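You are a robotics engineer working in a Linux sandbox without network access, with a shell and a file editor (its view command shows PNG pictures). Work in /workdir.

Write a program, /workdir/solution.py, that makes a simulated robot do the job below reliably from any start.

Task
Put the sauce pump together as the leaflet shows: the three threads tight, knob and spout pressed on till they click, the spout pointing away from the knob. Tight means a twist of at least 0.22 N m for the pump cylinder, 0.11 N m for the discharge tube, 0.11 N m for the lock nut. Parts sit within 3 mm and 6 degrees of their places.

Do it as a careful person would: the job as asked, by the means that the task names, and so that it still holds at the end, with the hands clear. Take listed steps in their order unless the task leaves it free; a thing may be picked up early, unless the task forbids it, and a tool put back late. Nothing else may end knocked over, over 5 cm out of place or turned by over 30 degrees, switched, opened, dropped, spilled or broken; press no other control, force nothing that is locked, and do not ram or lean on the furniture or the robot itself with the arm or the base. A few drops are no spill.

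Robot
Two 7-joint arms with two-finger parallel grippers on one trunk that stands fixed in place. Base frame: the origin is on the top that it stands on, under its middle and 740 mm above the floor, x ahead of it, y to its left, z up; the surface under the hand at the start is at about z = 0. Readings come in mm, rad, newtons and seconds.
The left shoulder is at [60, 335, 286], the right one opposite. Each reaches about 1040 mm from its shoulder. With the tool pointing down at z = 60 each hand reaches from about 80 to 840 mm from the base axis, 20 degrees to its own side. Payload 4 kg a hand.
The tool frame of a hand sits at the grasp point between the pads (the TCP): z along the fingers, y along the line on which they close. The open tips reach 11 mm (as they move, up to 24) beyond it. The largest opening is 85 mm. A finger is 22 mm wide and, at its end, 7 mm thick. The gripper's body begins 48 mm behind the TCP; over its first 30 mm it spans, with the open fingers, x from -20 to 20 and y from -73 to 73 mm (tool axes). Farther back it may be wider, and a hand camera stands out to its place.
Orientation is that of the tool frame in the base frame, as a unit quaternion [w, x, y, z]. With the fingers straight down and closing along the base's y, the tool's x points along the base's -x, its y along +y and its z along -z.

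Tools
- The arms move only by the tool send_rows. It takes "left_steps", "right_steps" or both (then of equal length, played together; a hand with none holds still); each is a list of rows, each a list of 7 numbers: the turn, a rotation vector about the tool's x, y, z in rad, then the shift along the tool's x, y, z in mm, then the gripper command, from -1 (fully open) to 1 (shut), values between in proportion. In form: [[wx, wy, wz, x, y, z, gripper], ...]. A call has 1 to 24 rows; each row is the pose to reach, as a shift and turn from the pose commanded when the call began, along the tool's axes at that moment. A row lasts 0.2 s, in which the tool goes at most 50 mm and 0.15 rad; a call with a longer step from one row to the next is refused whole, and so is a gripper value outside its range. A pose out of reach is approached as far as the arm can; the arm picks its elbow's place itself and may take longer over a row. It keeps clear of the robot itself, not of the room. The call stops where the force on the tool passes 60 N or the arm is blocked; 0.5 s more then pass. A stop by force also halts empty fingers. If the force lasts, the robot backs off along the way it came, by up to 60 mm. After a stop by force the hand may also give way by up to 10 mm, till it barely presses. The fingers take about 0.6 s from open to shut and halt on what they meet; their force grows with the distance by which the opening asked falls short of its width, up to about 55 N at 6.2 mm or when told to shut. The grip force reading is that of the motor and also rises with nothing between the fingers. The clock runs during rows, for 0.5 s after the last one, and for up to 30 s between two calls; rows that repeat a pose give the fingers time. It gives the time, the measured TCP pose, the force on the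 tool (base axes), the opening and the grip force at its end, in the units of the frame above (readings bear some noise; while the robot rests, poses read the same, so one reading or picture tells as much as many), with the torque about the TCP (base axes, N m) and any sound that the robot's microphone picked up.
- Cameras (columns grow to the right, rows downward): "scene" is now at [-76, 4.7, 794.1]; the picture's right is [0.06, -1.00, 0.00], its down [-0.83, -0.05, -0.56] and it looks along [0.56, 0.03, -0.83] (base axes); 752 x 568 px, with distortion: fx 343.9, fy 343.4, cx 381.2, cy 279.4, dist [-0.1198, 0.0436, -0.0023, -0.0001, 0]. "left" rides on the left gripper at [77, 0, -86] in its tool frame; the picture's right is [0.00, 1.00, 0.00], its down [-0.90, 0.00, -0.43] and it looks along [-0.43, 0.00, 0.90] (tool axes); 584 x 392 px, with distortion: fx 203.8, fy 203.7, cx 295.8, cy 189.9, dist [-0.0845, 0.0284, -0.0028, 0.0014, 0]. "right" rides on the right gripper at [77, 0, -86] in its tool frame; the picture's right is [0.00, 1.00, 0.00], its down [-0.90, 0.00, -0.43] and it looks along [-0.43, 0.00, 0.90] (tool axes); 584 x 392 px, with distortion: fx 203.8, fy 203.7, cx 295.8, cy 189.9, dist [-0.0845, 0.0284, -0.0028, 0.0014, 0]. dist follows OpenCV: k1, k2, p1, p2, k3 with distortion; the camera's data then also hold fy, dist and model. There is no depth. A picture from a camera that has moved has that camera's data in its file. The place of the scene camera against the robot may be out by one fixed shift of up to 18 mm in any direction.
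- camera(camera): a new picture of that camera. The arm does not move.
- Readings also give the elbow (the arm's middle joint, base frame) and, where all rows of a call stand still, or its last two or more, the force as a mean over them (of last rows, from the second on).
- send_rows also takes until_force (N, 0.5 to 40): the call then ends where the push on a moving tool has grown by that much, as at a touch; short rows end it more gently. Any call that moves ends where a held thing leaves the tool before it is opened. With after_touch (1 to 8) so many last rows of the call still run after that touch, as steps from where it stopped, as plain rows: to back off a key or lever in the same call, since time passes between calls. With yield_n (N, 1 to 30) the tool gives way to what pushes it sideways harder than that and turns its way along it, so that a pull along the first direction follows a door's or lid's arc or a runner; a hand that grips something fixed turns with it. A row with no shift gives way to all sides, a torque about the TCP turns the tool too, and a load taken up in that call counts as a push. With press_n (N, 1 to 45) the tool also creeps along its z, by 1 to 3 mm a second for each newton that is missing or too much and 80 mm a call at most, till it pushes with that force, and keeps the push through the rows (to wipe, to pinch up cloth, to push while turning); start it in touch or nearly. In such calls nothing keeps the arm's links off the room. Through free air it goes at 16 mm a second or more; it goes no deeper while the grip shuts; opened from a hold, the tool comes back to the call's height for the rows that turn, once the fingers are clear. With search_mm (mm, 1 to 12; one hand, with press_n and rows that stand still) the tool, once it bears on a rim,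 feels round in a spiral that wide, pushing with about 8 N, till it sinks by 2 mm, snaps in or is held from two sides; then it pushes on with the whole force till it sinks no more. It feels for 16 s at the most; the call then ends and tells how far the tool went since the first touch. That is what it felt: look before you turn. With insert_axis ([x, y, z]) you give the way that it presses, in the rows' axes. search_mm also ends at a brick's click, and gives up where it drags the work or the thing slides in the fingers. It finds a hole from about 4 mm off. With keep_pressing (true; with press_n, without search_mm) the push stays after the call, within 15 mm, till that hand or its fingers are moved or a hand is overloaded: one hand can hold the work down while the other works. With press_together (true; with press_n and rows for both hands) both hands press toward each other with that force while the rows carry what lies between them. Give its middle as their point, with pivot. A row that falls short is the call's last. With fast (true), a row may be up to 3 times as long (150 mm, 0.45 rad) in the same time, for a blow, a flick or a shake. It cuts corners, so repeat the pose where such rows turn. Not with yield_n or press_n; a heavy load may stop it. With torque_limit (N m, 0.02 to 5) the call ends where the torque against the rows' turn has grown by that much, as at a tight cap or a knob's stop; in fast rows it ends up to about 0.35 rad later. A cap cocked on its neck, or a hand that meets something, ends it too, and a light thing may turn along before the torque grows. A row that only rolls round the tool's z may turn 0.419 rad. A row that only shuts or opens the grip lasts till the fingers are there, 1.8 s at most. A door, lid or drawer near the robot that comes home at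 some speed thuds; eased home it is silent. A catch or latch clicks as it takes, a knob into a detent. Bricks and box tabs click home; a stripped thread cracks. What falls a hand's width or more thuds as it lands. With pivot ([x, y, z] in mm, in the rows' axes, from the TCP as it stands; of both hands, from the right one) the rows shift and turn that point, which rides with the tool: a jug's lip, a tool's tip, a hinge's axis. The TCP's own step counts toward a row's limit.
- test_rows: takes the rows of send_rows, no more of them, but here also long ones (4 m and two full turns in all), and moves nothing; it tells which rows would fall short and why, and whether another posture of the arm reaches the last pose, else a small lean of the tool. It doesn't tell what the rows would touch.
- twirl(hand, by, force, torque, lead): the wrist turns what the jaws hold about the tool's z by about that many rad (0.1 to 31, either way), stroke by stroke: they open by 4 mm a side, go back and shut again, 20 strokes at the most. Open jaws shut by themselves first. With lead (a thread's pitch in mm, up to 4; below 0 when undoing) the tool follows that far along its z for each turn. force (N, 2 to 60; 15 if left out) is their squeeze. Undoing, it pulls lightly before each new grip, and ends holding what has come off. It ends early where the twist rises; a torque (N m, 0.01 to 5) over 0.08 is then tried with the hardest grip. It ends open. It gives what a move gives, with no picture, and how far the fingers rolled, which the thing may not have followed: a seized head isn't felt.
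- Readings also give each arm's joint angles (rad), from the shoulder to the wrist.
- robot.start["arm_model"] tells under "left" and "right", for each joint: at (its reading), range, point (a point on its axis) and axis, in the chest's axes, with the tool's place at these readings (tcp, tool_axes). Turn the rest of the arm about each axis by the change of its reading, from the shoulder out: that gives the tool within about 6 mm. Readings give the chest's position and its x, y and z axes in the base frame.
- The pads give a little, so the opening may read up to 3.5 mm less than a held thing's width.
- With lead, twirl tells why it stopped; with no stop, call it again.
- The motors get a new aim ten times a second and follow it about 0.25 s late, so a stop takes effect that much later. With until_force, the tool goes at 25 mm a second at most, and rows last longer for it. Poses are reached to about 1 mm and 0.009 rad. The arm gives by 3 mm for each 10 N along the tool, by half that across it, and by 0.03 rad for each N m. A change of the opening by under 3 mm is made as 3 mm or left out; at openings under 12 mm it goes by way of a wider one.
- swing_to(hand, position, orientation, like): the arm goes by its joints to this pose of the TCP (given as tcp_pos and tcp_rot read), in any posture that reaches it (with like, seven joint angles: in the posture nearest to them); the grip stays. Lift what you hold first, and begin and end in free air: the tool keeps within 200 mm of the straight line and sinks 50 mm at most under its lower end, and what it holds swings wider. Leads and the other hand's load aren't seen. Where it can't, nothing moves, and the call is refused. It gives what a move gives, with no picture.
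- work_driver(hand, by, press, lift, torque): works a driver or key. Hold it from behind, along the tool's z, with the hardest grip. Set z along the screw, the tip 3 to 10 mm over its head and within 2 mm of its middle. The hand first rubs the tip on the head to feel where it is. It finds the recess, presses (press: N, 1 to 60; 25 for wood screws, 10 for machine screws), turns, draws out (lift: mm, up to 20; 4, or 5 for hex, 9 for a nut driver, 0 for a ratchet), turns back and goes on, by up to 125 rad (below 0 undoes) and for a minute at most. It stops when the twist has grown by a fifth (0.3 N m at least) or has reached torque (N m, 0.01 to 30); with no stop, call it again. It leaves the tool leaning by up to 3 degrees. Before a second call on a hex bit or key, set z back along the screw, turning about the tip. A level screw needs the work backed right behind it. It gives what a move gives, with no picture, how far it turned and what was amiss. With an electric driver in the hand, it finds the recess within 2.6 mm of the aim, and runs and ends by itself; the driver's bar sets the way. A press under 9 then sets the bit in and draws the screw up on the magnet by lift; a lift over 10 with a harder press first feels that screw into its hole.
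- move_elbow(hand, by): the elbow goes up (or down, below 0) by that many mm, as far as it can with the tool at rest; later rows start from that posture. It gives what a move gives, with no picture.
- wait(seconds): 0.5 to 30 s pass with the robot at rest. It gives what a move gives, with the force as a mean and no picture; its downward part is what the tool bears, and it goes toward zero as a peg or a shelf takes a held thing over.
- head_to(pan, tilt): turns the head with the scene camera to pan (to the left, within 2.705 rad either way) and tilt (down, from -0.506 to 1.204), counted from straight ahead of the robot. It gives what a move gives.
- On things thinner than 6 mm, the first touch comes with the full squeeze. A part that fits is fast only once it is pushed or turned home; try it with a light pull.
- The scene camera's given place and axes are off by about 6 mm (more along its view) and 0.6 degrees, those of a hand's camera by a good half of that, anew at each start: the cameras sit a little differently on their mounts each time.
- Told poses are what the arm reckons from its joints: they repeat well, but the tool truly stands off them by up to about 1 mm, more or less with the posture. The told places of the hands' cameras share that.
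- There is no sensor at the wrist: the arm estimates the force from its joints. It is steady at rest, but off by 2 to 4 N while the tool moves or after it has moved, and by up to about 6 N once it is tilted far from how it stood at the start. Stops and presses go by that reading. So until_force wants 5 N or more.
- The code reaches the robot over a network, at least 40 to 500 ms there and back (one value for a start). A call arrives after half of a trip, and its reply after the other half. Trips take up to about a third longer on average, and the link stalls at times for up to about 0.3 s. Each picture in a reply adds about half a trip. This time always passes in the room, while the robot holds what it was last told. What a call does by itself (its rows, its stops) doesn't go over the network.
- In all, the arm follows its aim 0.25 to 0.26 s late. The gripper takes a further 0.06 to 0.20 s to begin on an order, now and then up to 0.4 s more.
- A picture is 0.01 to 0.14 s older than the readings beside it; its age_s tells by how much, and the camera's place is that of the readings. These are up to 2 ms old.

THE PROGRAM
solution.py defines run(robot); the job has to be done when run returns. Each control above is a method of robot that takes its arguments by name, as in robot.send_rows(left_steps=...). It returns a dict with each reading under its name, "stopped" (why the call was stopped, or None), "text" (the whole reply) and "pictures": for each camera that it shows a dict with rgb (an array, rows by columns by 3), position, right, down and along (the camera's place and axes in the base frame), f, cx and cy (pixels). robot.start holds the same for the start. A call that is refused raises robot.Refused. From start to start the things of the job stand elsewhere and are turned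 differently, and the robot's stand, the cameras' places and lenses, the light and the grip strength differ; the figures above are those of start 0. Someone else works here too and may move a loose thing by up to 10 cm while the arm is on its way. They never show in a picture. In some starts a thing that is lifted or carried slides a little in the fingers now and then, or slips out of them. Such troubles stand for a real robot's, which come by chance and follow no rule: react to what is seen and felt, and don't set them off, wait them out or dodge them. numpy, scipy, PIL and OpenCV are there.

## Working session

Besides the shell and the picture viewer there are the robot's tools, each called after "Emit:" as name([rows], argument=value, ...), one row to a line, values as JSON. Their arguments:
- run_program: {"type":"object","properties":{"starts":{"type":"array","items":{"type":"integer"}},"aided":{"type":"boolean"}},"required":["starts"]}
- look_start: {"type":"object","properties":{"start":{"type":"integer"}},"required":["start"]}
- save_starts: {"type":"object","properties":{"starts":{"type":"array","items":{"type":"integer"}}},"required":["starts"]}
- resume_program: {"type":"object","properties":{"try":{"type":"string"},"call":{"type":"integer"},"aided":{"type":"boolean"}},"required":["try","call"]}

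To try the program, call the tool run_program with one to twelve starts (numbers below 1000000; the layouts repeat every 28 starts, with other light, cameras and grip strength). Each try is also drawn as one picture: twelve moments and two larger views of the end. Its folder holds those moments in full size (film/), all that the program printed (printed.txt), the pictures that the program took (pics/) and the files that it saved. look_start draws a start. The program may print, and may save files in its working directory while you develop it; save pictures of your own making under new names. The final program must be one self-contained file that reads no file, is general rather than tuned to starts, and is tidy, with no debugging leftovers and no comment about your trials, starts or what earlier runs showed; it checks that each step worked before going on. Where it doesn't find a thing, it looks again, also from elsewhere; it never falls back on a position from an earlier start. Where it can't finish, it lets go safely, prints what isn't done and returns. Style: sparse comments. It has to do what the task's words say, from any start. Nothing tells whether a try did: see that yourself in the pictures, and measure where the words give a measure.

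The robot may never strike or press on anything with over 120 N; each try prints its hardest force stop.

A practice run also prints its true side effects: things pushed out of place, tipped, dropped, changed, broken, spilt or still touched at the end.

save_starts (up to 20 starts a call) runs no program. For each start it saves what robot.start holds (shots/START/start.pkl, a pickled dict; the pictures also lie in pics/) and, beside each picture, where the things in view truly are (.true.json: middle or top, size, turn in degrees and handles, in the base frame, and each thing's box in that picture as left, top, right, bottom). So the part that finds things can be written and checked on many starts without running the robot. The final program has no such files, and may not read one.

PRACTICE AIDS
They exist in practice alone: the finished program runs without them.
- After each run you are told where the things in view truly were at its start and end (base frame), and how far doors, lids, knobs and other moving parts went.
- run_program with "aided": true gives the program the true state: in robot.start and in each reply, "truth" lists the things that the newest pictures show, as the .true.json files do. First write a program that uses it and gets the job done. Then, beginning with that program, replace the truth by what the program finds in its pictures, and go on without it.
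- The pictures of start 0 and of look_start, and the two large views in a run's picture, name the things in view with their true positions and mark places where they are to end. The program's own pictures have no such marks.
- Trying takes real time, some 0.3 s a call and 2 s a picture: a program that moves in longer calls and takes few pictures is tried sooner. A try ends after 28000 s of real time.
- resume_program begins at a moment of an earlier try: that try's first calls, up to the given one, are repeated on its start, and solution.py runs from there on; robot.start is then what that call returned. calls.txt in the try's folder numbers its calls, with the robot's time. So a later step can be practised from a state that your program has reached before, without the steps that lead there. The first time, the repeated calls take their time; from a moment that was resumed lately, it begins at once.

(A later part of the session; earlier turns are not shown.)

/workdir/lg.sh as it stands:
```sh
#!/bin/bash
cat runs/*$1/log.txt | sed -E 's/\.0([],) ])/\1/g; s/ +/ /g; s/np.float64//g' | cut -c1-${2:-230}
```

Emit:
run_program(starts=[140,141,142,143,144,145,147,149,150,158,163,167])

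```text
start 140: the program ran to its end; ended at 1864 s after 1037 calls; force stops 0; side effects: none; picture: runs/062_start140/film.png
truly, at the start (base frame, mm): large valve ball middle [496.0, 169.0, 20.0], turned 116.0 degrees; small valve ball middle [296.0, -35.0, 7.0], turned -10.0 degrees; cylinder seal middle [651.0, -28.0, 23.0], turned 135.0 degrees; plunger middle [651.0, -170.0, 96.0], turned -152.0 degrees; bridge plate middle [435.0, 230.0, 24.0], turned 135.0 degrees; guide bush middle [648.0, 74.0, 20.0], turned 135.0 degrees; gauging collar middle [752.0, -108.0, 22.0], turned 135.0 degrees; gauging collar middle [706.0, -154.0, 22.0], turned 135.0 degrees; return spring middle [538.0, -167.0, 37.0], turned 110.0 degrees; spring washer middle [516.0, 106.0, 24.0], turned 135.0 degrees; pump cylinder middle [588.0, -62.0, 33.0], turned -71.0 degrees; discharge tube middle [624.0, -96.0, 25.0], turned -75.0 degrees; lock nut middle [332.0, 60.0, 18.0], turned -134.0 degrees; pump knob middle [347.0, 165.0, 28.0], turned -57.0 degrees; pump spout middle [243.0, 91.0, 20.0], turned 24.0 degrees; sauce pump leaflet middle [354.0, -260.0, 133.0], turned 131.0 degrees
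truly, at the end (base frame, mm): cylinder seal middle [505.0, -27.0, 28.0], turned 57.0 degrees; plunger middle [504.0, -27.0, 134.0], turned -130.0 degrees; bridge plate middle [488.0, -10.0, 119.0], turned 133.0 degrees; guide bush middle [504.0, -27.0, 124.0], turned 109.0 degrees; gauging collar middle [504.0, -27.0, 146.0], turned 108.0 degrees; gauging collar middle [503.0, -27.0, 136.0], turned 133.0 degrees; return spring middle [505.0, -26.0, 176.0], turned 110.0 degrees; spring washer middle [504.0, -27.0, 203.0], turned 155.0 degrees; pump cylinder middle [504.0, -27.0, 73.0], turned 131.0 degrees; discharge tube middle [462.0, 18.0, 94.0], turned 167.0 degrees; lock nut middle [462.0, 18.0, 127.0], turned 170.0 degrees; pump knob middle [504.0, -27.0, 224.0], turned -59.0 degrees; pump spout middle [444.0, 39.0, 171.0], turned 132.0 degrees; sauce pump leaflet middle [354.0, -260.0, 133.0], turned 131.0 degrees
DONE []

start 141: the program ran to its end; ended at 1964 s after 1066 calls; force stops 0; side effects: none; picture: runs/062_start141/film.png
truly, at the start (base frame, mm): small valve ball middle [480.0, 141.0, 19.0], turned 83.0 degrees; cylinder seal middle [651.0, -28.0, 23.0], turned 135.0 degrees; plunger middle [481.0, -112.0, 96.0], turned 40.0 degrees; bridge plate middle [435.0, 230.0, 24.0], turned 135.0 degrees; guide bush middle [725.0, -27.0, 20.0], turned -178.0 degrees; gauging collar middle [752.0, -108.0, 22.0], turned 135.0 degrees; gauging collar middle [706.0, -154.0, 22.0], turned 135.0 degrees; return spring middle [599.0, 176.0, 8.0], turned -32.0 degrees; spring washer middle [516.0, 106.0, 24.0], turned 135.0 degrees; pump cylinder middle [608.0, -253.0, 33.0], turned 12.0 degrees; discharge tube middle [243.0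, 118.0, 23.0], turned -159.0 degrees; lock nut middle [416.0, 162.0, 18.0], turned -143.0 degrees; pump knob middle [401.0, -30.0, 28.0], turned -44.0 degrees; pump spout middle [360.0, 39.0, 21.0], turned 179.0 degrees; sauce pump leaflet middle [239.0, -150.0, 133.0], turned 136.0 degrees; pump body middle [484.0, -11.0, 25.0], turned 135.0 degrees
truly, at the end (base frame, mm): cylinder seal middle [500.0, -30.0, 28.0], turned 115.0 degrees; plunger middle [499.0, -30.0, 134.0], turned 15.0 degrees; bridge plate middle [483.0, -13.0, 119.0], turned 132.0 degrees; guide bush middle [499.0, -30.0, 124.0], turned 46.0 degrees; gauging collar middle [500.0, -30.0, 146.0], turned 105.0 degrees; gauging collar middle [499.0, -30.0, 136.0], turned 130.0 degrees; return spring middle [500.0, -29.0, 176.0], turned 154.0 degrees; spring washer middle [500.0, -30.0, 203.0], turned 128.0 degrees; pump cylinder middle [500.0, -30.0, 73.0], turned 150.0 degrees; discharge tube middle [458.0, 16.0, 94.0], turned -80.0 degrees; lock nut middle [458.0, 16.0, 127.0], turned -175.0 degrees; pump knob middle [499.0, -30.0, 224.0], turned -24.0 degrees; pump spout middle [439.0, 36.0, 171.0], turned 133.0 degrees
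guide bush: the fingers missed the guide bush
DONE []

start 142: the program ran to its end; ended at 1980 s after 1062 calls; force stops 1, the hardest at 60 N; side effects: none; picture: runs/062_start142/film.png
truly, at the start (base frame, mm): large valve ball middle [736.0, -27.0, 20.0], turned 143.0 degrees; small valve ball middle [543.0, 24.0, 19.0], turned -35.0 degrees; cylinder seal middle [686.0, -63.0, 23.0], turned 135.0 degrees; plunger middle [698.0, -222.0, 96.0], turned -24.0 degrees; bridge plate middle [470.0, 195.0, 24.0], turned 135.0 degrees; guide bush middle [511.0, -128.0, 20.0], turned 60.0 degrees; gauging collar middle [787.0, -143.0, 22.0], turned 135.0 degrees; gauging collar middle [741.0, -189.0, 22.0], turned 135.0 degrees; return spring middle [602.0, 77.0, 37.0], turned 137.0 degrees; spring washer middle [552.0, 71.0, 24.0], turned 135.0 degrees; pump cylinder middle [626.0, -135.0, 33.0], turned -157.0 degrees; discharge tube middle [379.0, -93.0, 13.0], turned 24.0 degrees; lock nut middle [634.0, 33.0, 18.0], turned 141.0 degrees; pump knob middle [394.0, 139.0, 28.0], turned 116.0 degrees; pump spout middle [548.0, 150.0, 21.0], turned 46.0 degrees; sauce pump leaflet middle [310.0, -211.0, 133.0], turned 141.0 degrees
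truly, at the end (base frame, mm): cylinder seal middle [542.0, -58.0, 28.0], turned 110.0 degrees; plunger middle [543.0, -59.0, 134.0], turned -53.0 degrees; bridge plate middle [528.0, -41.0, 119.0], turned 129.0 degrees; guide bush middle [543.0, -59.0, 124.0], turned 53.0 degrees; gauging collar middle [543.0, -59.0, 146.0], turned -164.0 degrees; gauging collar middle [543.0, -59.0, 136.0], turned -170.0 degrees; return spring middle [544.0, -60.0, 176.0], turned 109.0 degrees; spring washer middle [543.0, -59.0, 203.0], turned 131.0 degrees; pump cylinder middle [542.0, -59.0, 73.0], turned -66.0 degrees; discharge tube middle [502.0, -11.0, 94.0], turned 68.0 degrees; lock nut middle [502.0, -11.0, 127.0], turned 128.0 degrees; pump knob middle [543.0, -59.0, 224.0], turned 89.0 degrees; pump spout middle [485.0, 10.0, 171.0], turned 129.0 degrees; sauce pump leaflet middle [310.0, -211.0, 133.0], turned 141.0 degrees
DONE []

start 143: the program ran to its end; ended at 2352 s after 1286 calls; force stops 0; side effects: none; picture: runs/062_start143/film.png
truly, at the start (base frame, mm): large valve ball middle [354.0, 148.0, 20.0], turned -157.0 degrees; small valve ball middle [474.0, -95.0, 19.0], turned -147.0 degrees; cylinder seal middle [651.0, -28.0, 23.0], turned 135.0 degrees; plunger middle [768.0, -51.0, 96.0], turned -170.0 degrees; bridge plate middle [435.0, 230.0, 24.0], turned 135.0 degrees; guide bush middle [603.0, 50.0, 20.0], turned 78.0 degrees; gauging collar middle [752.0, -108.0, 22.0], turned 135.0 degrees; gauging collar middle [706.0, -154.0, 22.0], turned 135.0 degrees; return spring middle [534.0, 138.0, 37.0], turned 49.0 degrees; spring washer middle [516.0, 106.0, 24.0], turned 135.0 degrees; pump cylinder middle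 [585.0, -82.0, 33.0], turned 157.0 degrees; discharge tube middle [514.0, -193.0, 18.0], turned -165.0 degrees; lock nut middle [466.0, 118.0, 18.0], turned 46.0 degrees; pump knob middle [379.0, -18.0, 28.0], turned -53.0 degrees; pump spout middle [537.0, 73.0, 23.0], turned 43.0 degrees; sauce pump leaflet middle [305.0, -219.0, 133.0], turned 129.0 degrees
truly, at the end (base frame, mm): cylinder seal middle [500.0, -32.0, 28.0], turned 20.0 degrees; plunger middle [501.0, -32.0, 134.0], turned 137.0 degrees; bridge plate middle [487.0, -13.0, 119.0], turned 126.0 degrees; guide bush middle [501.0, -32.0, 124.0], turned 65.0 degrees; gauging collar middle [501.0, -32.0, 146.0], turned 102.0 degrees; gauging collar middle [501.0, -32.0, 136.0], turned 155.0 degrees; return spring middle [502.0, -32.0, 176.0], turned 59.0 degrees; spring washer middle [501.0, -32.0, 203.0], turned 149.0 degrees; pump cylinder middle [500.0, -32.0, 73.0], turned -179.0 degrees; discharge tube middle [464.0, 18.0, 94.0], turned -156.0 degrees; lock nut middle [464.0, 18.0, 127.0], turned -16.0 degrees; pump knob middle [501.0, -32.0, 224.0], turned -84.0 degrees; pump spout middle [448.0, 40.0, 171.0], turned 126.0 degrees; sauce pump leaflet middle [305.0, -219.0, 133.0], turned 129.0 degrees
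plunger: the plunger slipped from the fingers
lock nut: the lock nut slipped from the fingers
guide bush: the guide bush slipped from the fingers
guide bush: the fingers missed the guide bush
DONE []

start 144: the program ran to its end; ended at 2462 s after 1334 calls; force stops 0; side effects: none; picture: runs/062_start144/film.png
truly, at the start (base frame, mm): large valve ball middle [612.0, 83.0, 20.0], turned 103.0 degrees; small valve ball middle [644.0, 32.0, 19.0], turned 103.0 degrees; cylinder seal middle [615.0, 7.0, 23.0], turned 135.0 degrees; plunger middle [713.0, 7.0, 96.0], turned -75.0 degrees; bridge plate middle [400.0, 265.0, 24.0], turned 135.0 degrees; guide bush middle [514.0, -187.0, 13.0], turned -70.0 degrees; gauging collar middle [716.0, -73.0, 22.0], turned 135.0 degrees; gauging collar middle [670.0, -119.0, 22.0], turned 135.0 degrees; return spring middle [402.0, 117.0, 37.0], turned 72.0 degrees; spring washer middle [481.0, 141.0, 24.0], turned 135.0 degrees; pump cylinder middle [436.0, -91.0, 32.0], turned -26.0 degrees; discharge tube middle [263.0, 94.0, 23.0], turned -93.0 degrees; lock nut middle [346.0, 175.0, 18.0], turned -103.0 degrees; pump knob middle [356.0, 1.0, 28.0], turned 65.0 degrees; pump spout middle [223.0, 178.0, 20.0], turned -44.0 degrees; sauce pump leaflet middle [277.0, -184.0, 133.0], turned 141.0 degrees
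truly, at the end (base frame, mm): cylinder seal middle [465.0, 7.0, 28.0], turned -8.0 degrees; plunger middle [465.0, 7.0, 134.0], turned -128.0 degrees; bridge plate middle [451.0, 25.0, 119.0], turned 125.0 degrees; guide bush middle [465.0, 7.0, 124.0], turned -36.0 degrees; gauging collar middle [465.0, 7.0, 146.0], turned -153.0 degrees; gauging collar middle [465.0, 7.0, 136.0], turned -153.0 degrees; return spring middle [466.0, 7.0, 176.0], turned 127.0 degrees; spring washer middle [465.0, 7.0, 203.0], turned 128.0 degrees; pump cylinder middle [465.0, 7.0, 73.0], turned 68.0 degrees; discharge tube middle [429.0, 57.0, 94.0], turned -68.0 degrees; lock nut middle [429.0, 57.0, 127.0], turned -121.0 degrees; pump knob middle [465.0, 7.0, 224.0], turned 11.0 degrees; pump spout middle [412.0, 80.0, 171.0], turned 126.0 degrees
guide bush: the guide bush would not go down to its seat
DONE []

start 145: the program ran to its end; ended at 93 s after 38 calls; force stops 0; side effects: none; picture: runs/062_start145/film.png
truly, at the start (base frame, mm): large valve ball middle [624.0, 62.0, 20.0], turned -106.0 degrees; small valve ball middle [581.0, -10.0, 19.0], turned -102.0 degrees; cylinder seal middle [651.0, -28.0, 23.0], turned 135.0 degrees; plunger middle [598.0, 106.0, 96.0], turned -83.0 degrees; bridge plate middle [435.0, 230.0, 24.0], turned 135.0 degrees; guide bush middle [537.0, 174.0, 20.0], turned -161.0 degrees; gauging collar middle [752.0, -108.0, 22.0], turned 135.0 degrees; gauging collar middle [706.0, -154.0, 22.0], turned 135.0 degrees; return spring middle [444.0, -142.0, 8.0], turned 149.0 degrees; spring washer middle [516.0, 106.0, 24.0], turned 135.0 degrees; pump cylinder middle [553.0, -66.0, 33.0], turned 139.0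 degrees; discharge tube middle [370.0, 136.0, 25.0], turned 118.0 degrees; lock nut middle [346.0, 21.0, 18.0], turned -26.0 degrees; pump knob middle [323.0, 84.0, 28.0], turned -54.0 degrees; pump spout middle [286.0, 180.0, 20.0], turned -72.0 degrees; sauce pump leaflet middle [275.0, -159.0, 133.0], turned 131.0 degrees
truly, at the end (base frame, mm): large valve ball middle [624.0, 62.0, 20.0], turned -106.0 degrees; small valve ball middle [581.0, -10.0, 19.0], turned -102.0 degrees; cylinder seal middle [651.0, -28.0, 23.0], turned 135.0 degrees; plunger middle [598.0, 106.0, 96.0], turned -83.0 degrees; bridge plate middle [435.0, 230.0, 24.0], turned 135.0 degrees; guide bush middle [537.0, 174.0, 20.0], turned -161.0 degrees; gauging collar middle [752.0, -108.0, 22.0], turned 135.0 degrees; gauging collar middle [706.0, -154.0, 22.0], turned 135.0 degrees; return spring middle [444.0, -142.0, 8.0], turned 149.0 degrees; spring washer middle [516.0, 106.0, 24.0], turned 135.0 degrees; pump cylinder middle [553.0, -66.0, 33.0], turned 139.0 degrees; discharge tube middle [370.0, 136.0, 25.0], turned 118.0 degrees; lock nut middle [346.0, 21.0, 18.0], turned -26.0 degrees; pump knob middle [323.0, 84.0, 28.0], turned -54.0 degrees; pump spout middle [286.0, 180.0, 20.0], turned -72.0 degrees; pump body middle [484.0, -11.0, 25.0], turned 135.0 degrees
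=f(s,*a,**k)
           ~^^^^^^^^^^
  File "solution.py", line 1420, in get_bearings
    raise Trouble("the board does not look as it should")
<run_path>.Trouble: the board does not look as it should

start 147: the program ran to its end; ended at 1978 s after 1062 calls; force stops 0; side effects: none; picture: runs/062_start147/film.png
truly, at the start (base frame, mm): large valve ball middle [615.0, -42.0, 20.0], turned -124.0 degrees; small valve ball middle [372.0, 359.0, 7.0], turned -159.0 degrees; cylinder seal middle [635.0, 7.0, 23.0], turned 135.0 degrees; plunger middle [663.0, -187.0, 96.0], turned -100.0 degrees; bridge plate middle [419.0, 265.0, 24.0], turned 135.0 degrees; guide bush middle [577.0, -134.0, 20.0], turned 150.0 degrees; gauging collar middle [736.0, -73.0, 22.0], turned 135.0 degrees; gauging collar middle [690.0, -119.0, 22.0], turned 135.0 degrees; return spring middle [639.0, 103.0, 37.0], turned -170.0 degrees; spring washer middle [501.0, 142.0, 24.0], turned 135.0 degrees; pump cylinder middle [563.0, 200.0, 31.0], turned 5.0 degrees; discharge tube middle [339.0, 145.0, 25.0], turned 107.0 degrees; lock nut middle [379.0, 34.0, 18.0], turned -35.0 degrees; pump knob middle [318.0, 55.0, 28.0], turned -55.0 degrees; pump spout middle [448.0, -102.0, 16.0], turned 121.0 degrees; pump drying board middle [501.0, 57.0, 13.0], turned 135.0 degrees
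truly, at the end (base frame, mm): cylinder seal middle [490.0, 3.0, 28.0], turned 84.0 degrees; plunger middle [491.0, 3.0, 134.0], turned -58.0 degrees; bridge plate middle [475.0, 20.0, 119.0], turned 132.0 degrees; guide bush middle [491.0, 3.0, 124.0], turned 169.0 degrees; gauging collar middle [491.0, 3.0, 146.0], turned 116.0 degrees; gauging collar middle [491.0, 3.0, 136.0], turned -178.0 degrees; return spring middle [492.0, 4.0, 176.0], turned -167.0 degrees; spring washer middle [491.0, 3.0, 203.0], turned 152.0 degrees; pump cylinder middle [491.0, 3.0, 73.0], turned 177.0 degrees; discharge tube middle [449.0, 49.0, 94.0], turned 73.0 degrees; lock nut middle [449.0, 49.0, 127.0], turned -134.0 degrees; pump knob middle [491.0, 3.0, 224.0], turned -80.0 degrees; pump spout middle [431.0, 70.0, 171.0], turned 132.0 degrees
DONE []

start 149: the program ran to its end; ended at 2112 s after 1138 calls; force stops 0; side effects: none; picture: runs/062_start149/film.png
truly, at the start (base frame, mm): large valve ball middle [569.0, -167.0, 20.0], turned 147.0 degrees; small valve ball middle [376.0, 58.0, 19.0], turned 42.0 degrees; cylinder seal middle [651.0, -99.0, 23.0], turned 135.0 degrees; plunger middle [717.0, -404.0, 10.0], turned 44.0 degrees; bridge plate middle [435.0, 159.0, 24.0], turned 135.0 degrees; guide bush middle [618.0, -185.0, 20.0], turned -78.0 degrees; gauging collar middle [752.0, -179.0, 22.0], turned 135.0 degrees; gauging collar middle [706.0, -225.0, 22.0], turned 135.0 degrees; return spring middle [438.0, -145.0, 37.0], turned 47.0 degrees; spring washer middle [516.0, 36.0, 24.0], turned 135.0 degrees; pump cylinder middle [575.0, -235.0, 33.0], turned 71.0 degrees; discharge tube middle [474.0, -182.0, 25.0], turned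 82.0 degrees; lock nut middle [539.0, -46.0, 18.0], turned -81.0 degrees; pump knob middle [396.0, -30.0, 28.0], turned -52.0 degrees; pump spout middle [392.0, 88.0, 21.0], turned -37.0 degrees; pump drying board middle [516.0, -49.0, 13.0], turned 135.0 degrees
truly, at the end (base frame, mm): cylinder seal middle [501.0, -100.0, 28.0], turned 113.0 degrees; plunger middle [501.0, -100.0, 134.0], turned 162.0 degrees; bridge plate middle [485.0, -82.0, 119.0], turned 129.0 degrees; guide bush middle [501.0, -100.0, 124.0], turned -86.0 degrees; gauging collar middle [501.0, -100.0, 146.0], turned -173.0 degrees; gauging collar middle [501.0, -100.0, 136.0], turned 153.0 degrees; return spring middle [502.0, -100.0, 176.0], turned 107.0 degrees; spring washer middle [501.0, -100.0, 203.0], turned 106.0 degrees; pump cylinder middle [500.0, -100.0, 73.0], turned 84.0 degrees; discharge tube middle [461.0, -52.0, 94.0], turned 81.0 degrees; lock nut middle [461.0, -52.0, 127.0], turned -166.0 degrees; pump knob middle [501.0, -100.0, 224.0], turned -36.0 degrees; pump spout middle [443.0, -30.0, 171.0], turned 130.0 degrees
DONE []

start 150: the program ran to its end; ended at 2538 s after 1211 calls; force stops 0; side effects: none; picture: runs/062_start150/film.png
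truly, at the start (base frame, mm): large valve ball middle [545.0, 152.0, 20.0], turned 157.0 degrees; small valve ball middle [554.0, -7.0, 19.0], turned 134.0 degrees; cylinder seal middle [651.0, -28.0, 23.0], turned 135.0 degrees; plunger middle [542.0, 37.0, 96.0], turned -38.0 degrees; bridge plate middle [435.0, 230.0, 24.0], turned 135.0 degrees; guide bush middle [606.0, 90.0, 20.0], turned -107.0 degrees; gauging collar middle [752.0, -108.0, 22.0], turned 135.0 degrees; gauging collar middle [706.0, -154.0, 22.0], turned 135.0 degrees; return spring middle [819.0, -39.0, 8.0], turned -46.0 degrees; spring washer middle [516.0, 106.0, 24.0], turned 135.0 degrees; pump cylinder middle [353.0, 35.0, 33.0], turned 128.0 degrees; discharge tube middle [487.0, -117.0, 25.0], turned -174.0 degrees; lock nut middle [694.0, 16.0, 18.0], turned 10.0 degrees; pump knob middle [188.0, 50.0, 16.0], turned 72.0 degrees; pump spout middle [363.0, 162.0, 21.0], turned 171.0 degrees; sauce pump leaflet middle [371.0, -262.0, 133.0], turned 138.0 degrees
truly, at the end (base frame, mm): cylinder seal middle [503.0, -25.0, 28.0], turned 147.0 degrees; plunger middle [504.0, -26.0, 134.0], turned -40.0 degrees; bridge plate middle [487.0, -9.0, 119.0], turned 133.0 degrees; guide bush middle [504.0, -26.0, 124.0], turned -131.0 degrees; gauging collar middle [504.0, -26.0, 146.0], turned -180.0 degrees; gauging collar middle [504.0, -26.0, 136.0], turned -173.0 degrees; return spring middle [505.0, -27.0, 176.0], turned 67.0 degrees; spring washer middle [504.0, -25.0, 203.0], turned 109.0 degrees; pump cylinder middle [503.0, -26.0, 73.0], turned -88.0 degrees; discharge tube middle [461.0, 19.0, 94.0], turned -170.0 degrees; lock nut middle [461.0, 19.0, 127.0], turned -45.0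 degrees; pump knob middle [504.0, -26.0, 224.0], turned -58.0 degrees; pump spout middle [441.0, 39.0, 171.0], turned 134.0 degrees; sauce pump leaflet middle [371.0, -262.0, 133.0], turned 138.0 degrees
DONE []

start 158: the program ran to its end; ended at 1905 s after 1029 calls; force stops 0; side effects: none; picture: runs/062_start158/film.png
truly, at the start (base frame, mm): large valve ball middle [629.0, 87.0, 20.0], turned 116.0 degrees; small valve ball middle [523.0, -152.0, 19.0], turned -36.0 degrees; cylinder seal middle [580.0, 43.0, 23.0], turned 135.0 degrees; plunger middle [485.0, -123.0, 96.0], turned -106.0 degrees; bridge plate middle [364.0, 301.0, 24.0], turned 135.0 degrees; guide bush middle [556.0, -218.0, 13.0], turned 44.0 degrees; gauging collar middle [681.0, -37.0, 22.0], turned 135.0 degrees; gauging collar middle [635.0, -83.0, 22.0], turned 135.0 degrees; return spring middle [508.0, 213.0, 37.0], turned -109.0 degrees; spring washer middle [445.0, 177.0, 24.0], turned 135.0 degrees; pump cylinder middle [699.0, 22.0, 32.0], turned 123.0 degrees; discharge tube middle [500.0, -29.0, 25.0], turned 80.0 degrees; lock nut middle [358.0, 137.0, 18.0], turned 93.0 degrees; pump knob middle [372.0, -22.0, 28.0], turned 83.0 degrees; pump spout middle [272.0, 237.0, 21.0], turned -18.0 degrees; sauce pump leaflet middle [259.0, -167.0, 133.0], turned 141.0 degrees
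truly, at the end (base frame, mm): cylinder seal middle [430.0, 41.0, 28.0], turned 117.0 degrees; bridge plate middle [414.0, 58.0, 119.0], turned 132.0 degrees; guide bush middle [430.0, 41.0, 124.0], turned 75.0 degrees; gauging collar middle [430.0, 41.0, 146.0], turned 97.0 degrees; gauging collar middle [430.0, 41.0, 136.0], turned 167.0 degrees; return spring middle [430.0, 40.0, 176.0], turned -160.0 degrees; spring washer middle [430.0, 41.0, 203.0], turned 104.0 degrees; pump cylinder middle [430.0, 41.0, 73.0], turned 69.0 degrees; discharge tube middle [388.0, 87.0, 94.0], turned 54.0 degrees; lock nut middle [388.0, 87.0, 127.0], turned 58.0 degrees; pump knob middle [430.0, 41.0, 224.0], turned 147.0 degrees; pump spout middle [370.0, 107.0, 171.0], turned 132.0 degrees
DONE ['the plate had to be turned after it was locked, which may have eased the discharge tube']

start 163: the program ran to its end; ended at 2466 s after 1316 calls; force stops 0; side effects: none; picture: runs/062_start163/film.png
truly, at the start (base frame, mm): large valve ball middle [649.0, -254.0, 20.0], turned 179.0 degrees; small valve ball middle [531.0, 188.0, 19.0], turned -29.0 degrees; cylinder seal middle [651.0, -28.0, 23.0], turned 135.0 degrees; plunger middle [747.0, -12.0, 96.0], turned -84.0 degrees; bridge plate middle [435.0, 230.0, 24.0], turned 135.0 degrees; guide bush middle [680.0, 30.0, 20.0], turned -126.0 degrees; gauging collar middle [752.0, -108.0, 22.0], turned 135.0 degrees; gauging collar middle [706.0, -154.0, 22.0], turned 135.0 degrees; return spring middle [564.0, -61.0, 37.0], turned 3.0 degrees; spring washer middle [516.0, 106.0, 24.0], turned 135.0 degrees; pump cylinder middle [648.0, 109.0, 29.0], turned -3.0 degrees; discharge tube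 middle [561.0, -1.0, 25.0], turned -146.0 degrees; lock nut middle [371.0, -3.0, 18.0], turned -4.0 degrees; pump knob middle [343.0, 202.0, 28.0], turned 135.0 degrees; pump spout middle [319.0, 149.0, 21.0], turned -122.0 degrees; sauce pump leaflet middle [263.0, -186.0, 133.0], turned 137.0 degrees
truly, at the end (base frame, mm): cylinder seal middle [500.0, -27.0, 28.0], turned -92.0 degrees; plunger middle [501.0, -26.0, 134.0], turned -105.0 degrees; bridge plate middle [485.0, -10.0, 119.0], turned 134.0 degrees; guide bush middle [501.0, -27.0, 124.0], turned -152.0 degrees; gauging collar middle [501.0, -26.0, 146.0], turned 110.0 degrees; gauging collar middle [501.0, -26.0, 136.0], turned 162.0 degrees; return spring middle [503.0, -27.0, 176.0], turned 21.0 degrees; spring washer middle [501.0, -26.0, 203.0], turned 135.0 degrees; pump cylinder middle [501.0, -27.0, 73.0], turned -115.0 degrees; discharge tube middle [459.0, 18.0, 94.0], turned -112.0 degrees; lock nut middle [459.0, 18.0, 127.0], turned -27.0 degrees; pump knob middle [501.0, -26.0, 224.0], turned 67.0 degrees; pump spout middle [440.0, 39.0, 171.0], turned 132.0 degrees
cylinder: the cylinder slipped from the fingers
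lock nut: the lock nut slipped from the fingers
spring: the spring slipped from the fingers
spout: the spout slipped from the fingers
spout: the spout slipped from the fingers
DONE []

start 167: the program ran to its end; ended at 2240 s after 1138 calls; force stops 0; side effects: none; picture: runs/062_start167/film.png
truly, at the start (base frame, mm): large valve ball middle [336.0, 243.0, 20.0], turned -86.0 degrees; small valve ball middle [411.0, -27.0, 19.0], turned 13.0 degrees; cylinder seal middle [615.0, 7.0, 23.0], turned 135.0 degrees; plunger middle [591.0, -237.0, 96.0], turned -94.0 degrees; bridge plate middle [399.0, 265.0, 24.0], turned 135.0 degrees; guide bush middle [780.0, 35.0, 8.0], turned 52.0 degrees; gauging collar middle [716.0, -73.0, 22.0], turned 135.0 degrees; gauging collar middle [670.0, -119.0, 22.0], turned 135.0 degrees; return spring middle [549.0, -12.0, 37.0], turned 160.0 degrees; spring washer middle [481.0, 142.0, 24.0], turned 135.0 degrees; pump cylinder middle [510.0, -97.0, 33.0], turned -112.0 degrees; discharge tube middle [255.0, 122.0, 25.0], turned -35.0 degrees; lock nut middle [332.0, 169.0, 18.0], turned 79.0 degrees; pump knob middle [339.0, 40.0, 28.0], turned -155.0 degrees; pump spout middle [192.0, 197.0, 15.0], turned 58.0 degrees; sauce pump leaflet middle [298.0, -206.0, 133.0], turned 150.0 degrees
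truly, at the end (base frame, mm): cylinder seal middle [469.0, 12.0, 28.0], turned 173.0 degrees; plunger middle [468.0, 12.0, 134.0], turned -78.0 degrees; bridge plate middle [454.0, 30.0, 119.0], turned 129.0 degrees; guide bush middle [468.0, 12.0, 124.0], turned 165.0 degrees; gauging collar middle [469.0, 12.0, 146.0], turned -155.0 degrees; gauging collar middle [469.0, 12.0, 136.0], turned 173.0 degrees; return spring middle [468.0, 14.0, 176.0], turned 154.0 degrees; spring washer middle [469.0, 12.0, 203.0], turned 151.0 degrees; pump cylinder middle [468.0, 12.0, 73.0], turned 41.0 degrees; discharge tube middle [429.0, 60.0, 94.0], turned 161.0 degrees; lock nut middle [429.0, 60.0, 127.0], turned 64.0 degrees; pump knob middle [468.0, 12.0, 224.0], turned -174.0 degrees; pump spout middle [412.0, 81.0, 171.0], turned 129.0 degrees
DONE []
```

```bash
cd /workdir && ls runs/062_start145 && ls runs/062_start145/vw && ./lg.sh 062_start145 220 | head -80
```

```text
calls.txt
film
film.png
log.txt
pics
printed.txt
solution.py
vw
12.pkl
16.pkl
18.pkl
20.pkl
28.pkl
30.pkl
32.pkl
34.pkl
36.pkl
38.pkl
[93s c38] ! get_bearings the board does not look as it should
[93s c38] Traceback (most recent call last):
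 File "solution.py", line 2578, in run
 if fresh: s.get_bearings(); save(s,'bearings')
 ~~~~~~~~~~~~~~^^
 File "solution.py", line 2425, in g
 try: r=f(s,*a,**k)
 ~^^^^^^^^^^
 File "solution.py", line 1420, in get_bearings
 raise Trouble("the board does not look as it should")
<run_path>.Trouble: the board does not look as it should

[93s c38] PRINT =f(s,*a,**k)
 ~^^^^^^^^^^
 File "solution.py", line 1420, in get_bearings
 raise Trouble("the board does not look as it should")
<run_path>.Trouble: the board does not look as it should
```

```bash
cd /workdir && wc -l src/*.py exp/*.py && cat src/i_bench.py
```

```text
    81 src/a_base.py
    77 src/b_kin.py
   111 src/c_collide.py
   252 src/d_arm.py
   118 src/e_shapes.py
   247 src/f_vision.py
   213 src/g_parts.py
   205 src/h_search.py
   217 src/i_bench.py
   297 src/j_handling.py
   543 src/k_steps.py
   189 exp/dev.py
    17 exp/e1.py
    50 exp/e2.py
    28 exp/e3.py
    67 exp/e4.py
    36 exp/explore_lib.py
     9 exp/x1.py
    15 exp/x2.py
     4 exp/x3.py
    10 exp/x4.py
    49 exp/x5.py
    34 exp/x6.py
  2869 total
TABLE = Solid(pose((500, 0, -50)), (2000, 2000, 50))
POSTS = [Solid(pose((60, y, 150)), (60, 190)) for y in (-335, 335)] + [Solid(pose((-60, 0, 400)), (70, 50, 450))]
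TOOL_DOWN = axes_from(-UP, -EX)
PARKING = {"left": pose((300, 450, 350), TOOL_DOWN), "right": pose((420, -520, 380), TOOL_DOWN)}
SURVEY = {"right": [(-330, 60, 305, 0.0), (-340, -80, 305, -0.8), (-200, -100, 305, -1.6), (-130, 70, 305, -0.8)],
          "left": [(60, 40, 400, 3.1), (230, 70, 305, 3.1), (230, -120, 305, 2.3), (30, -150, 305, 1.6),
                   (40, 70, 305, 1.6), (-130, 0, 305, 2.3)]}
ALIKE = 0.55


class Bench:
    """The robot, and what it knows of the things before it."""

    def __init__(self, robot):
        self.robot, self.state, self.heard = robot, robot.start, []
        self.arms = {name: Arm(self, name) for name in HANDS}
        self.parts = {part.name: part for part in kit()}
        self.body, self.plate = self.parts["body"], self.parts["bridge plate"]
        self.body.seat = np.eye(4)
        self.board, self.last, self.fixtures, self.mistaken, self.failures = None, None, [], [], {}
        self.moved, self.released, self.doubted, self.unsure, self.locked = set(), set(), [], [], False

    def surfaces(self):
        return [TABLE, BOARD.solids[0].moved(self.board)]

    def things(self, *without):
        return self.fixtures + [solid for part in self.parts.values() if part.T is not None and part not in without
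                                for solid in part.solids()]

    def solids(self, *without):
        return self.surfaces() + self.things(*without)

    def loose(self):
        held = [arm.part for arm in self.arms.values()]
        return [part for part in self.parts.values() if part.seat is None and part not in held]

    def make_way(self, arm, solids=None):
        """Parks the other arm."""
        for other in self.arms.values():
            if other is not arm and gap(other.T, PARKING[other.name])[0] > 30:
                other.travel(PARKING[other.name], solids or self.solids())

    def unknown_room(self):
        """Where things may be, as long as they haven't been seen."""
        return [TABLE, *POSTS, Solid(self.board @ pose((0, -40, 90)), (420, 200, 85)),
                Solid(self.board @ pose((0, 330, 135)), (380, 115, 135))]

    def view_from_above(self, arm, place, roll, solids):
        """A picture from a place over the board, or from as near to it as the arm gets."""
        eye, down = apply(self.board, place), rot(UP * roll) @ -self.board[:3, 1]
        inward = unit((arm.kin.points[1] - eye) * (1, 1, 0))
        poses = np.array([arm.camera_pose(eye + back * inward, eye + back * inward - UP + 0.2 * d, d)
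                          for back in range(0, 181, 30) for d in (rot(UP * turn) @ down for turn in (0, 0.8, -0.8))])
        costs = arm.effort(poses, solids) + 0.2 * np.arange(len(poses))
        costs[clearance(carried(arm.body(), poses), solids) < 8] = np.inf
        for k in [k for k in np.argsort(costs) if np.isfinite(costs[k])][:3]:
            try:
                arm.travel(poses[k], solids)
                return [arm.picture()]
            except Trouble:
                continue
        return []

    def survey(self, solids, aside=0.0):
        views = []
        for name, places in SURVEY.items():
            arm = self.arms[name]
            self.make_way(arm, solids)
            arm.grip(FULLY_OPEN)
            for u, v, z, roll in places:
                views += self.view_from_above(arm, (u + aside, v + aside, z), roll, solids)
        return views

    def scene(self):
        return View(self.robot.camera(camera="scene")["pictures"]["scene"])

    def get_bearings(self):
        """Finds the board, the leaflet and the parts, and learns how the cameras sit on the hands."""
        for arm in self.arms.values():
            arm.move(shifted(arm.T, UP * max(1.0, 360 - arm.T[2, 3])))
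        for arm in self.arms.values():
            arm.travel(PARKING[arm.name], [Solid(pose((500, 0, 0)), (2000, 2000, 280))])
        overview = self.scene()
        self.board = find_board(overview)
        for tilt in (1.15, 0.8):
            if self.board is None:
                self.robot.head_to(pan=0.0, tilt=tilt)
                overview = self.scene()
                self.board = find_board(overview)
        if self.board is None:
            raise Trouble("the board is not to be seen")
        views = self.survey(self.unknown_room())
        homed = [part for part in self.parts.values() if part.home is not None]
        scenery = sum((part.shape.moved(part.home) for part in homed), BOARD + BODY)
        turned = self.board @ pose((*2 * BOARD_MIDDLE, 0), rot(UP * np.pi))
        self.board, _ = max((fit(scenery, T, views, freedom((16, 16, 0), (0, 0, 0.02))) for T in (self.board, turned)),
                            key=lambda f: f[1])
        self.board, support = adjust(scenery, self.board, views, 8.0)
        if support < 0.3:
            raise Trouble("the board does not look as it should")
        leaflet, support = find_leaflet(overview, self.board, views)
        stand = LEAFLET.solids + [Solid(pose((0, 40, 80)), (170, 55, 80))]
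        self.body.T = self.board
        self.fixtures = POSTS + [
            Solid(self.board @ pose((u, v, top / 2)), (radius, top / 2)) for u, v, radius, top in PEGS] + (
            [s.moved(leaflet, 0.5) for s in stand] if support > 0.2 else self.unknown_room()[-1:])
        self.search(views, (-540, -290), (480, 250))
        for arm in reversed(self.arms.values()):
            self.make_way(arm)
            views += self.study(arm, self.over_body(arm), self.board[:3, 3] + 30 * UP)
        self.board, _ = adjust(scenery, self.board, views, 3.0, self.things(self.body, *homed)[len(self.fixtures):])
        self.body.T = self.board

    def over_body(self, arm):
        poses = np.array([self.board @ pose(UP * z, rot(UP * turn) @ TOOL_DOWN)
                          for z in (100, 150, 220) for turn in np.arange(0, 6.2, np.pi / 4)])
        costs = arm.effort(poses, self.solids()) + poses[:, 2, 3] / 50
        costs[clearance(carried(arm.body(), poses), self.solids()) < 15] = np.inf
        return poses[np.argmin(costs)]

    def search(self, views, low, high):
        """Looks for all missing parts within a rectangle on the board's axes. Gives the finds that stayed doubtful."""
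        if not views:
            return []
        for part in self.loose():
            if part.T is None and part.home is not None:
                T, likeness = settle_on(part, self.board @ part.home, views, POSTS, 1.0, self.board)
                part.T = T if likeness > ALIKE else None
        missing = [part for part in self.loose() if part.T is None]
        known, doubts = self.things(), []
        maps = Search(views, self.board, known, low, high)
        finds = [(*settle_on(part, T, views, known, 3.5, self.board), part) for part in missing for T in maps.proposals(part, 4)]
        for *found, part in sorted(finds, key=lambda f: -f[1]):
            centre = apply(found[0], part.middle)
            if part.T is not None or found[1] < 0.24 or any(p is part and norm(c - centre) < 8 for p, c in self.mistaken):
                continue
            if found[1] < 0.6 and part.size < 25 and not self.occupied(part, found[0]):
                found = try_rests(part, found, views, known, self.board)
            T, likeness = polish(part, found, views, known, 8, self.board) if found[1] < 0.9 else found
            if not self.occupied(part, T):
                if likeness > ALIKE:
                    part.T = T
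                elif not any(p is part and norm(c - centre) < 40 for p, c in doubts):
                    doubts.append((part, centre))
        return doubts

    def occupied(self, part, T):
        points = apply(T, thinned(skin([Solid(s.T, 0.5 * s.half) for s in part.shape.solids]), 60))
        inside = [solid.distance(points) < 1 for solid in self.things(part)]
        return np.any(inside, axis=0).mean() > 0.15

    def search_around(self, views, point, reach=150):
        middle = apply(inverse(self.board), point)[:2]
        self.search(views, middle - reach, middle + reach)

    def views_around(self, point, height):
        arm = min(self.arms.values(), key=lambda a: norm(a.kin.points[1] - point))
        self.make_way(arm)
        arm.grip(FULLY_OPEN)
        u, v, _ = apply(inverse(self.board), point)
        return [view for du, dv in ((-70, 0), (70, 0), (0, -70))
                for view in self.view_from_above(arm, (u + du, min(v, 90) + dv, height), SURVEY[arm.name][1][3], self.solids())]

    def look_around(self, point, height):
        self.search_around(self.views_around(point, height), point, 0.8 * height)

    def locate(self, part, near=None):
        """Makes sure that the part's place is known, looking again, closer and from elsewhere if need be."""
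        if part.T is None and near is not None:
            self.look_around(near, 310)
        for aside in (0.0, -50.0):
            if part.T is None:
                views = self.survey(self.solids(), aside)
                self.recheck(views)
                doubts = self.search(views, (-620, -330), (560, 330))
                self.mistaken = []
                for centre in [c for p, c in doubts if p is part][:2]:
                    if part.T is None:
                        self.look_around(centre, 210 + 0.6 * max(p.height for p in self.loose() if p.T is None))
        if part.T is None:
            raise Missing(f"the {part.name} is not to be found")

    def recheck(self, views, *without):
        """Forgets the places of loose parts that are plainly no longer there. Gives those places."""
        gone = []
        for part in self.loose():
            if part.T is not None and part not in without:
                others, points = self.things(part), apply(part.T, part.core)
                clear = [v for v in views if norm(v.eye - part.centre) < 380 and v.sees(points, others, 25).mean() > 0.8]
                if clear and settle_on(part, part.T, clear, others, 2.0, self.board)[1] < 0.4:
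                    gone.append(part.centre)
                    part.T = None
        return gone

    def study(self, arm, T, point, onward=(), aside=0 * EX):
        """Two pictures of a point: one with the tool turned about it, never from straight above, and one from near T."""
        solids, views = self.solids(), []
        overhead = not arm.part and unit((T @ arm.mount)[:3, 3] - point)[2] > 0.96
        slanted = motion(np.r_[0, 0, 0, np.cross(T[:3, 2], -UP) * overhead], point) @ T
        for start, turns, beyond in ((slanted, (1.57, -1.57, 1.1, -1.1, 0.6, -0.6), ()), (T, (0.0,), onward)):
            choices = [(turn, lift, share) for turn in turns for lift in (0, 25, 60, 110) for share in (1, 0)]
            poses = np.array([motion(np.r_[0, 0, lift, 0, 0, turn], point) @ start @ pose(aside * share)
                              for turn, lift, share in choices])
            costs = arm.effort(poses, solids) + [1.2 * abs(abs(turn) - 1.57) + lift / 50 - share for turn, lift, share in choices]
            room = clearance(carried(arm.body(), poses), solids)
            costs += np.where(room > min(8.0, room.max() - 1), 0, np.inf)
            eyes = (poses @ arm.mount)[:, :3, 3]
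            costs += [3 * any(s.hides(point[None], eye, 0)[0] and s.distance(point) > 1 for s in solids) for eye in eyes]
            best = [k for k in np.argsort(costs) if np.isfinite(costs[k])]
            for k, insist in [(k, False) for k in best[:3]] + [(k, True) for k in best[:len(turns) == 1]]:
                try:
                    arm.travel(poses[k], solids, beyond, insist)
                except Trouble:
                    continue
                views.append(arm.picture())
                break
        return views
```

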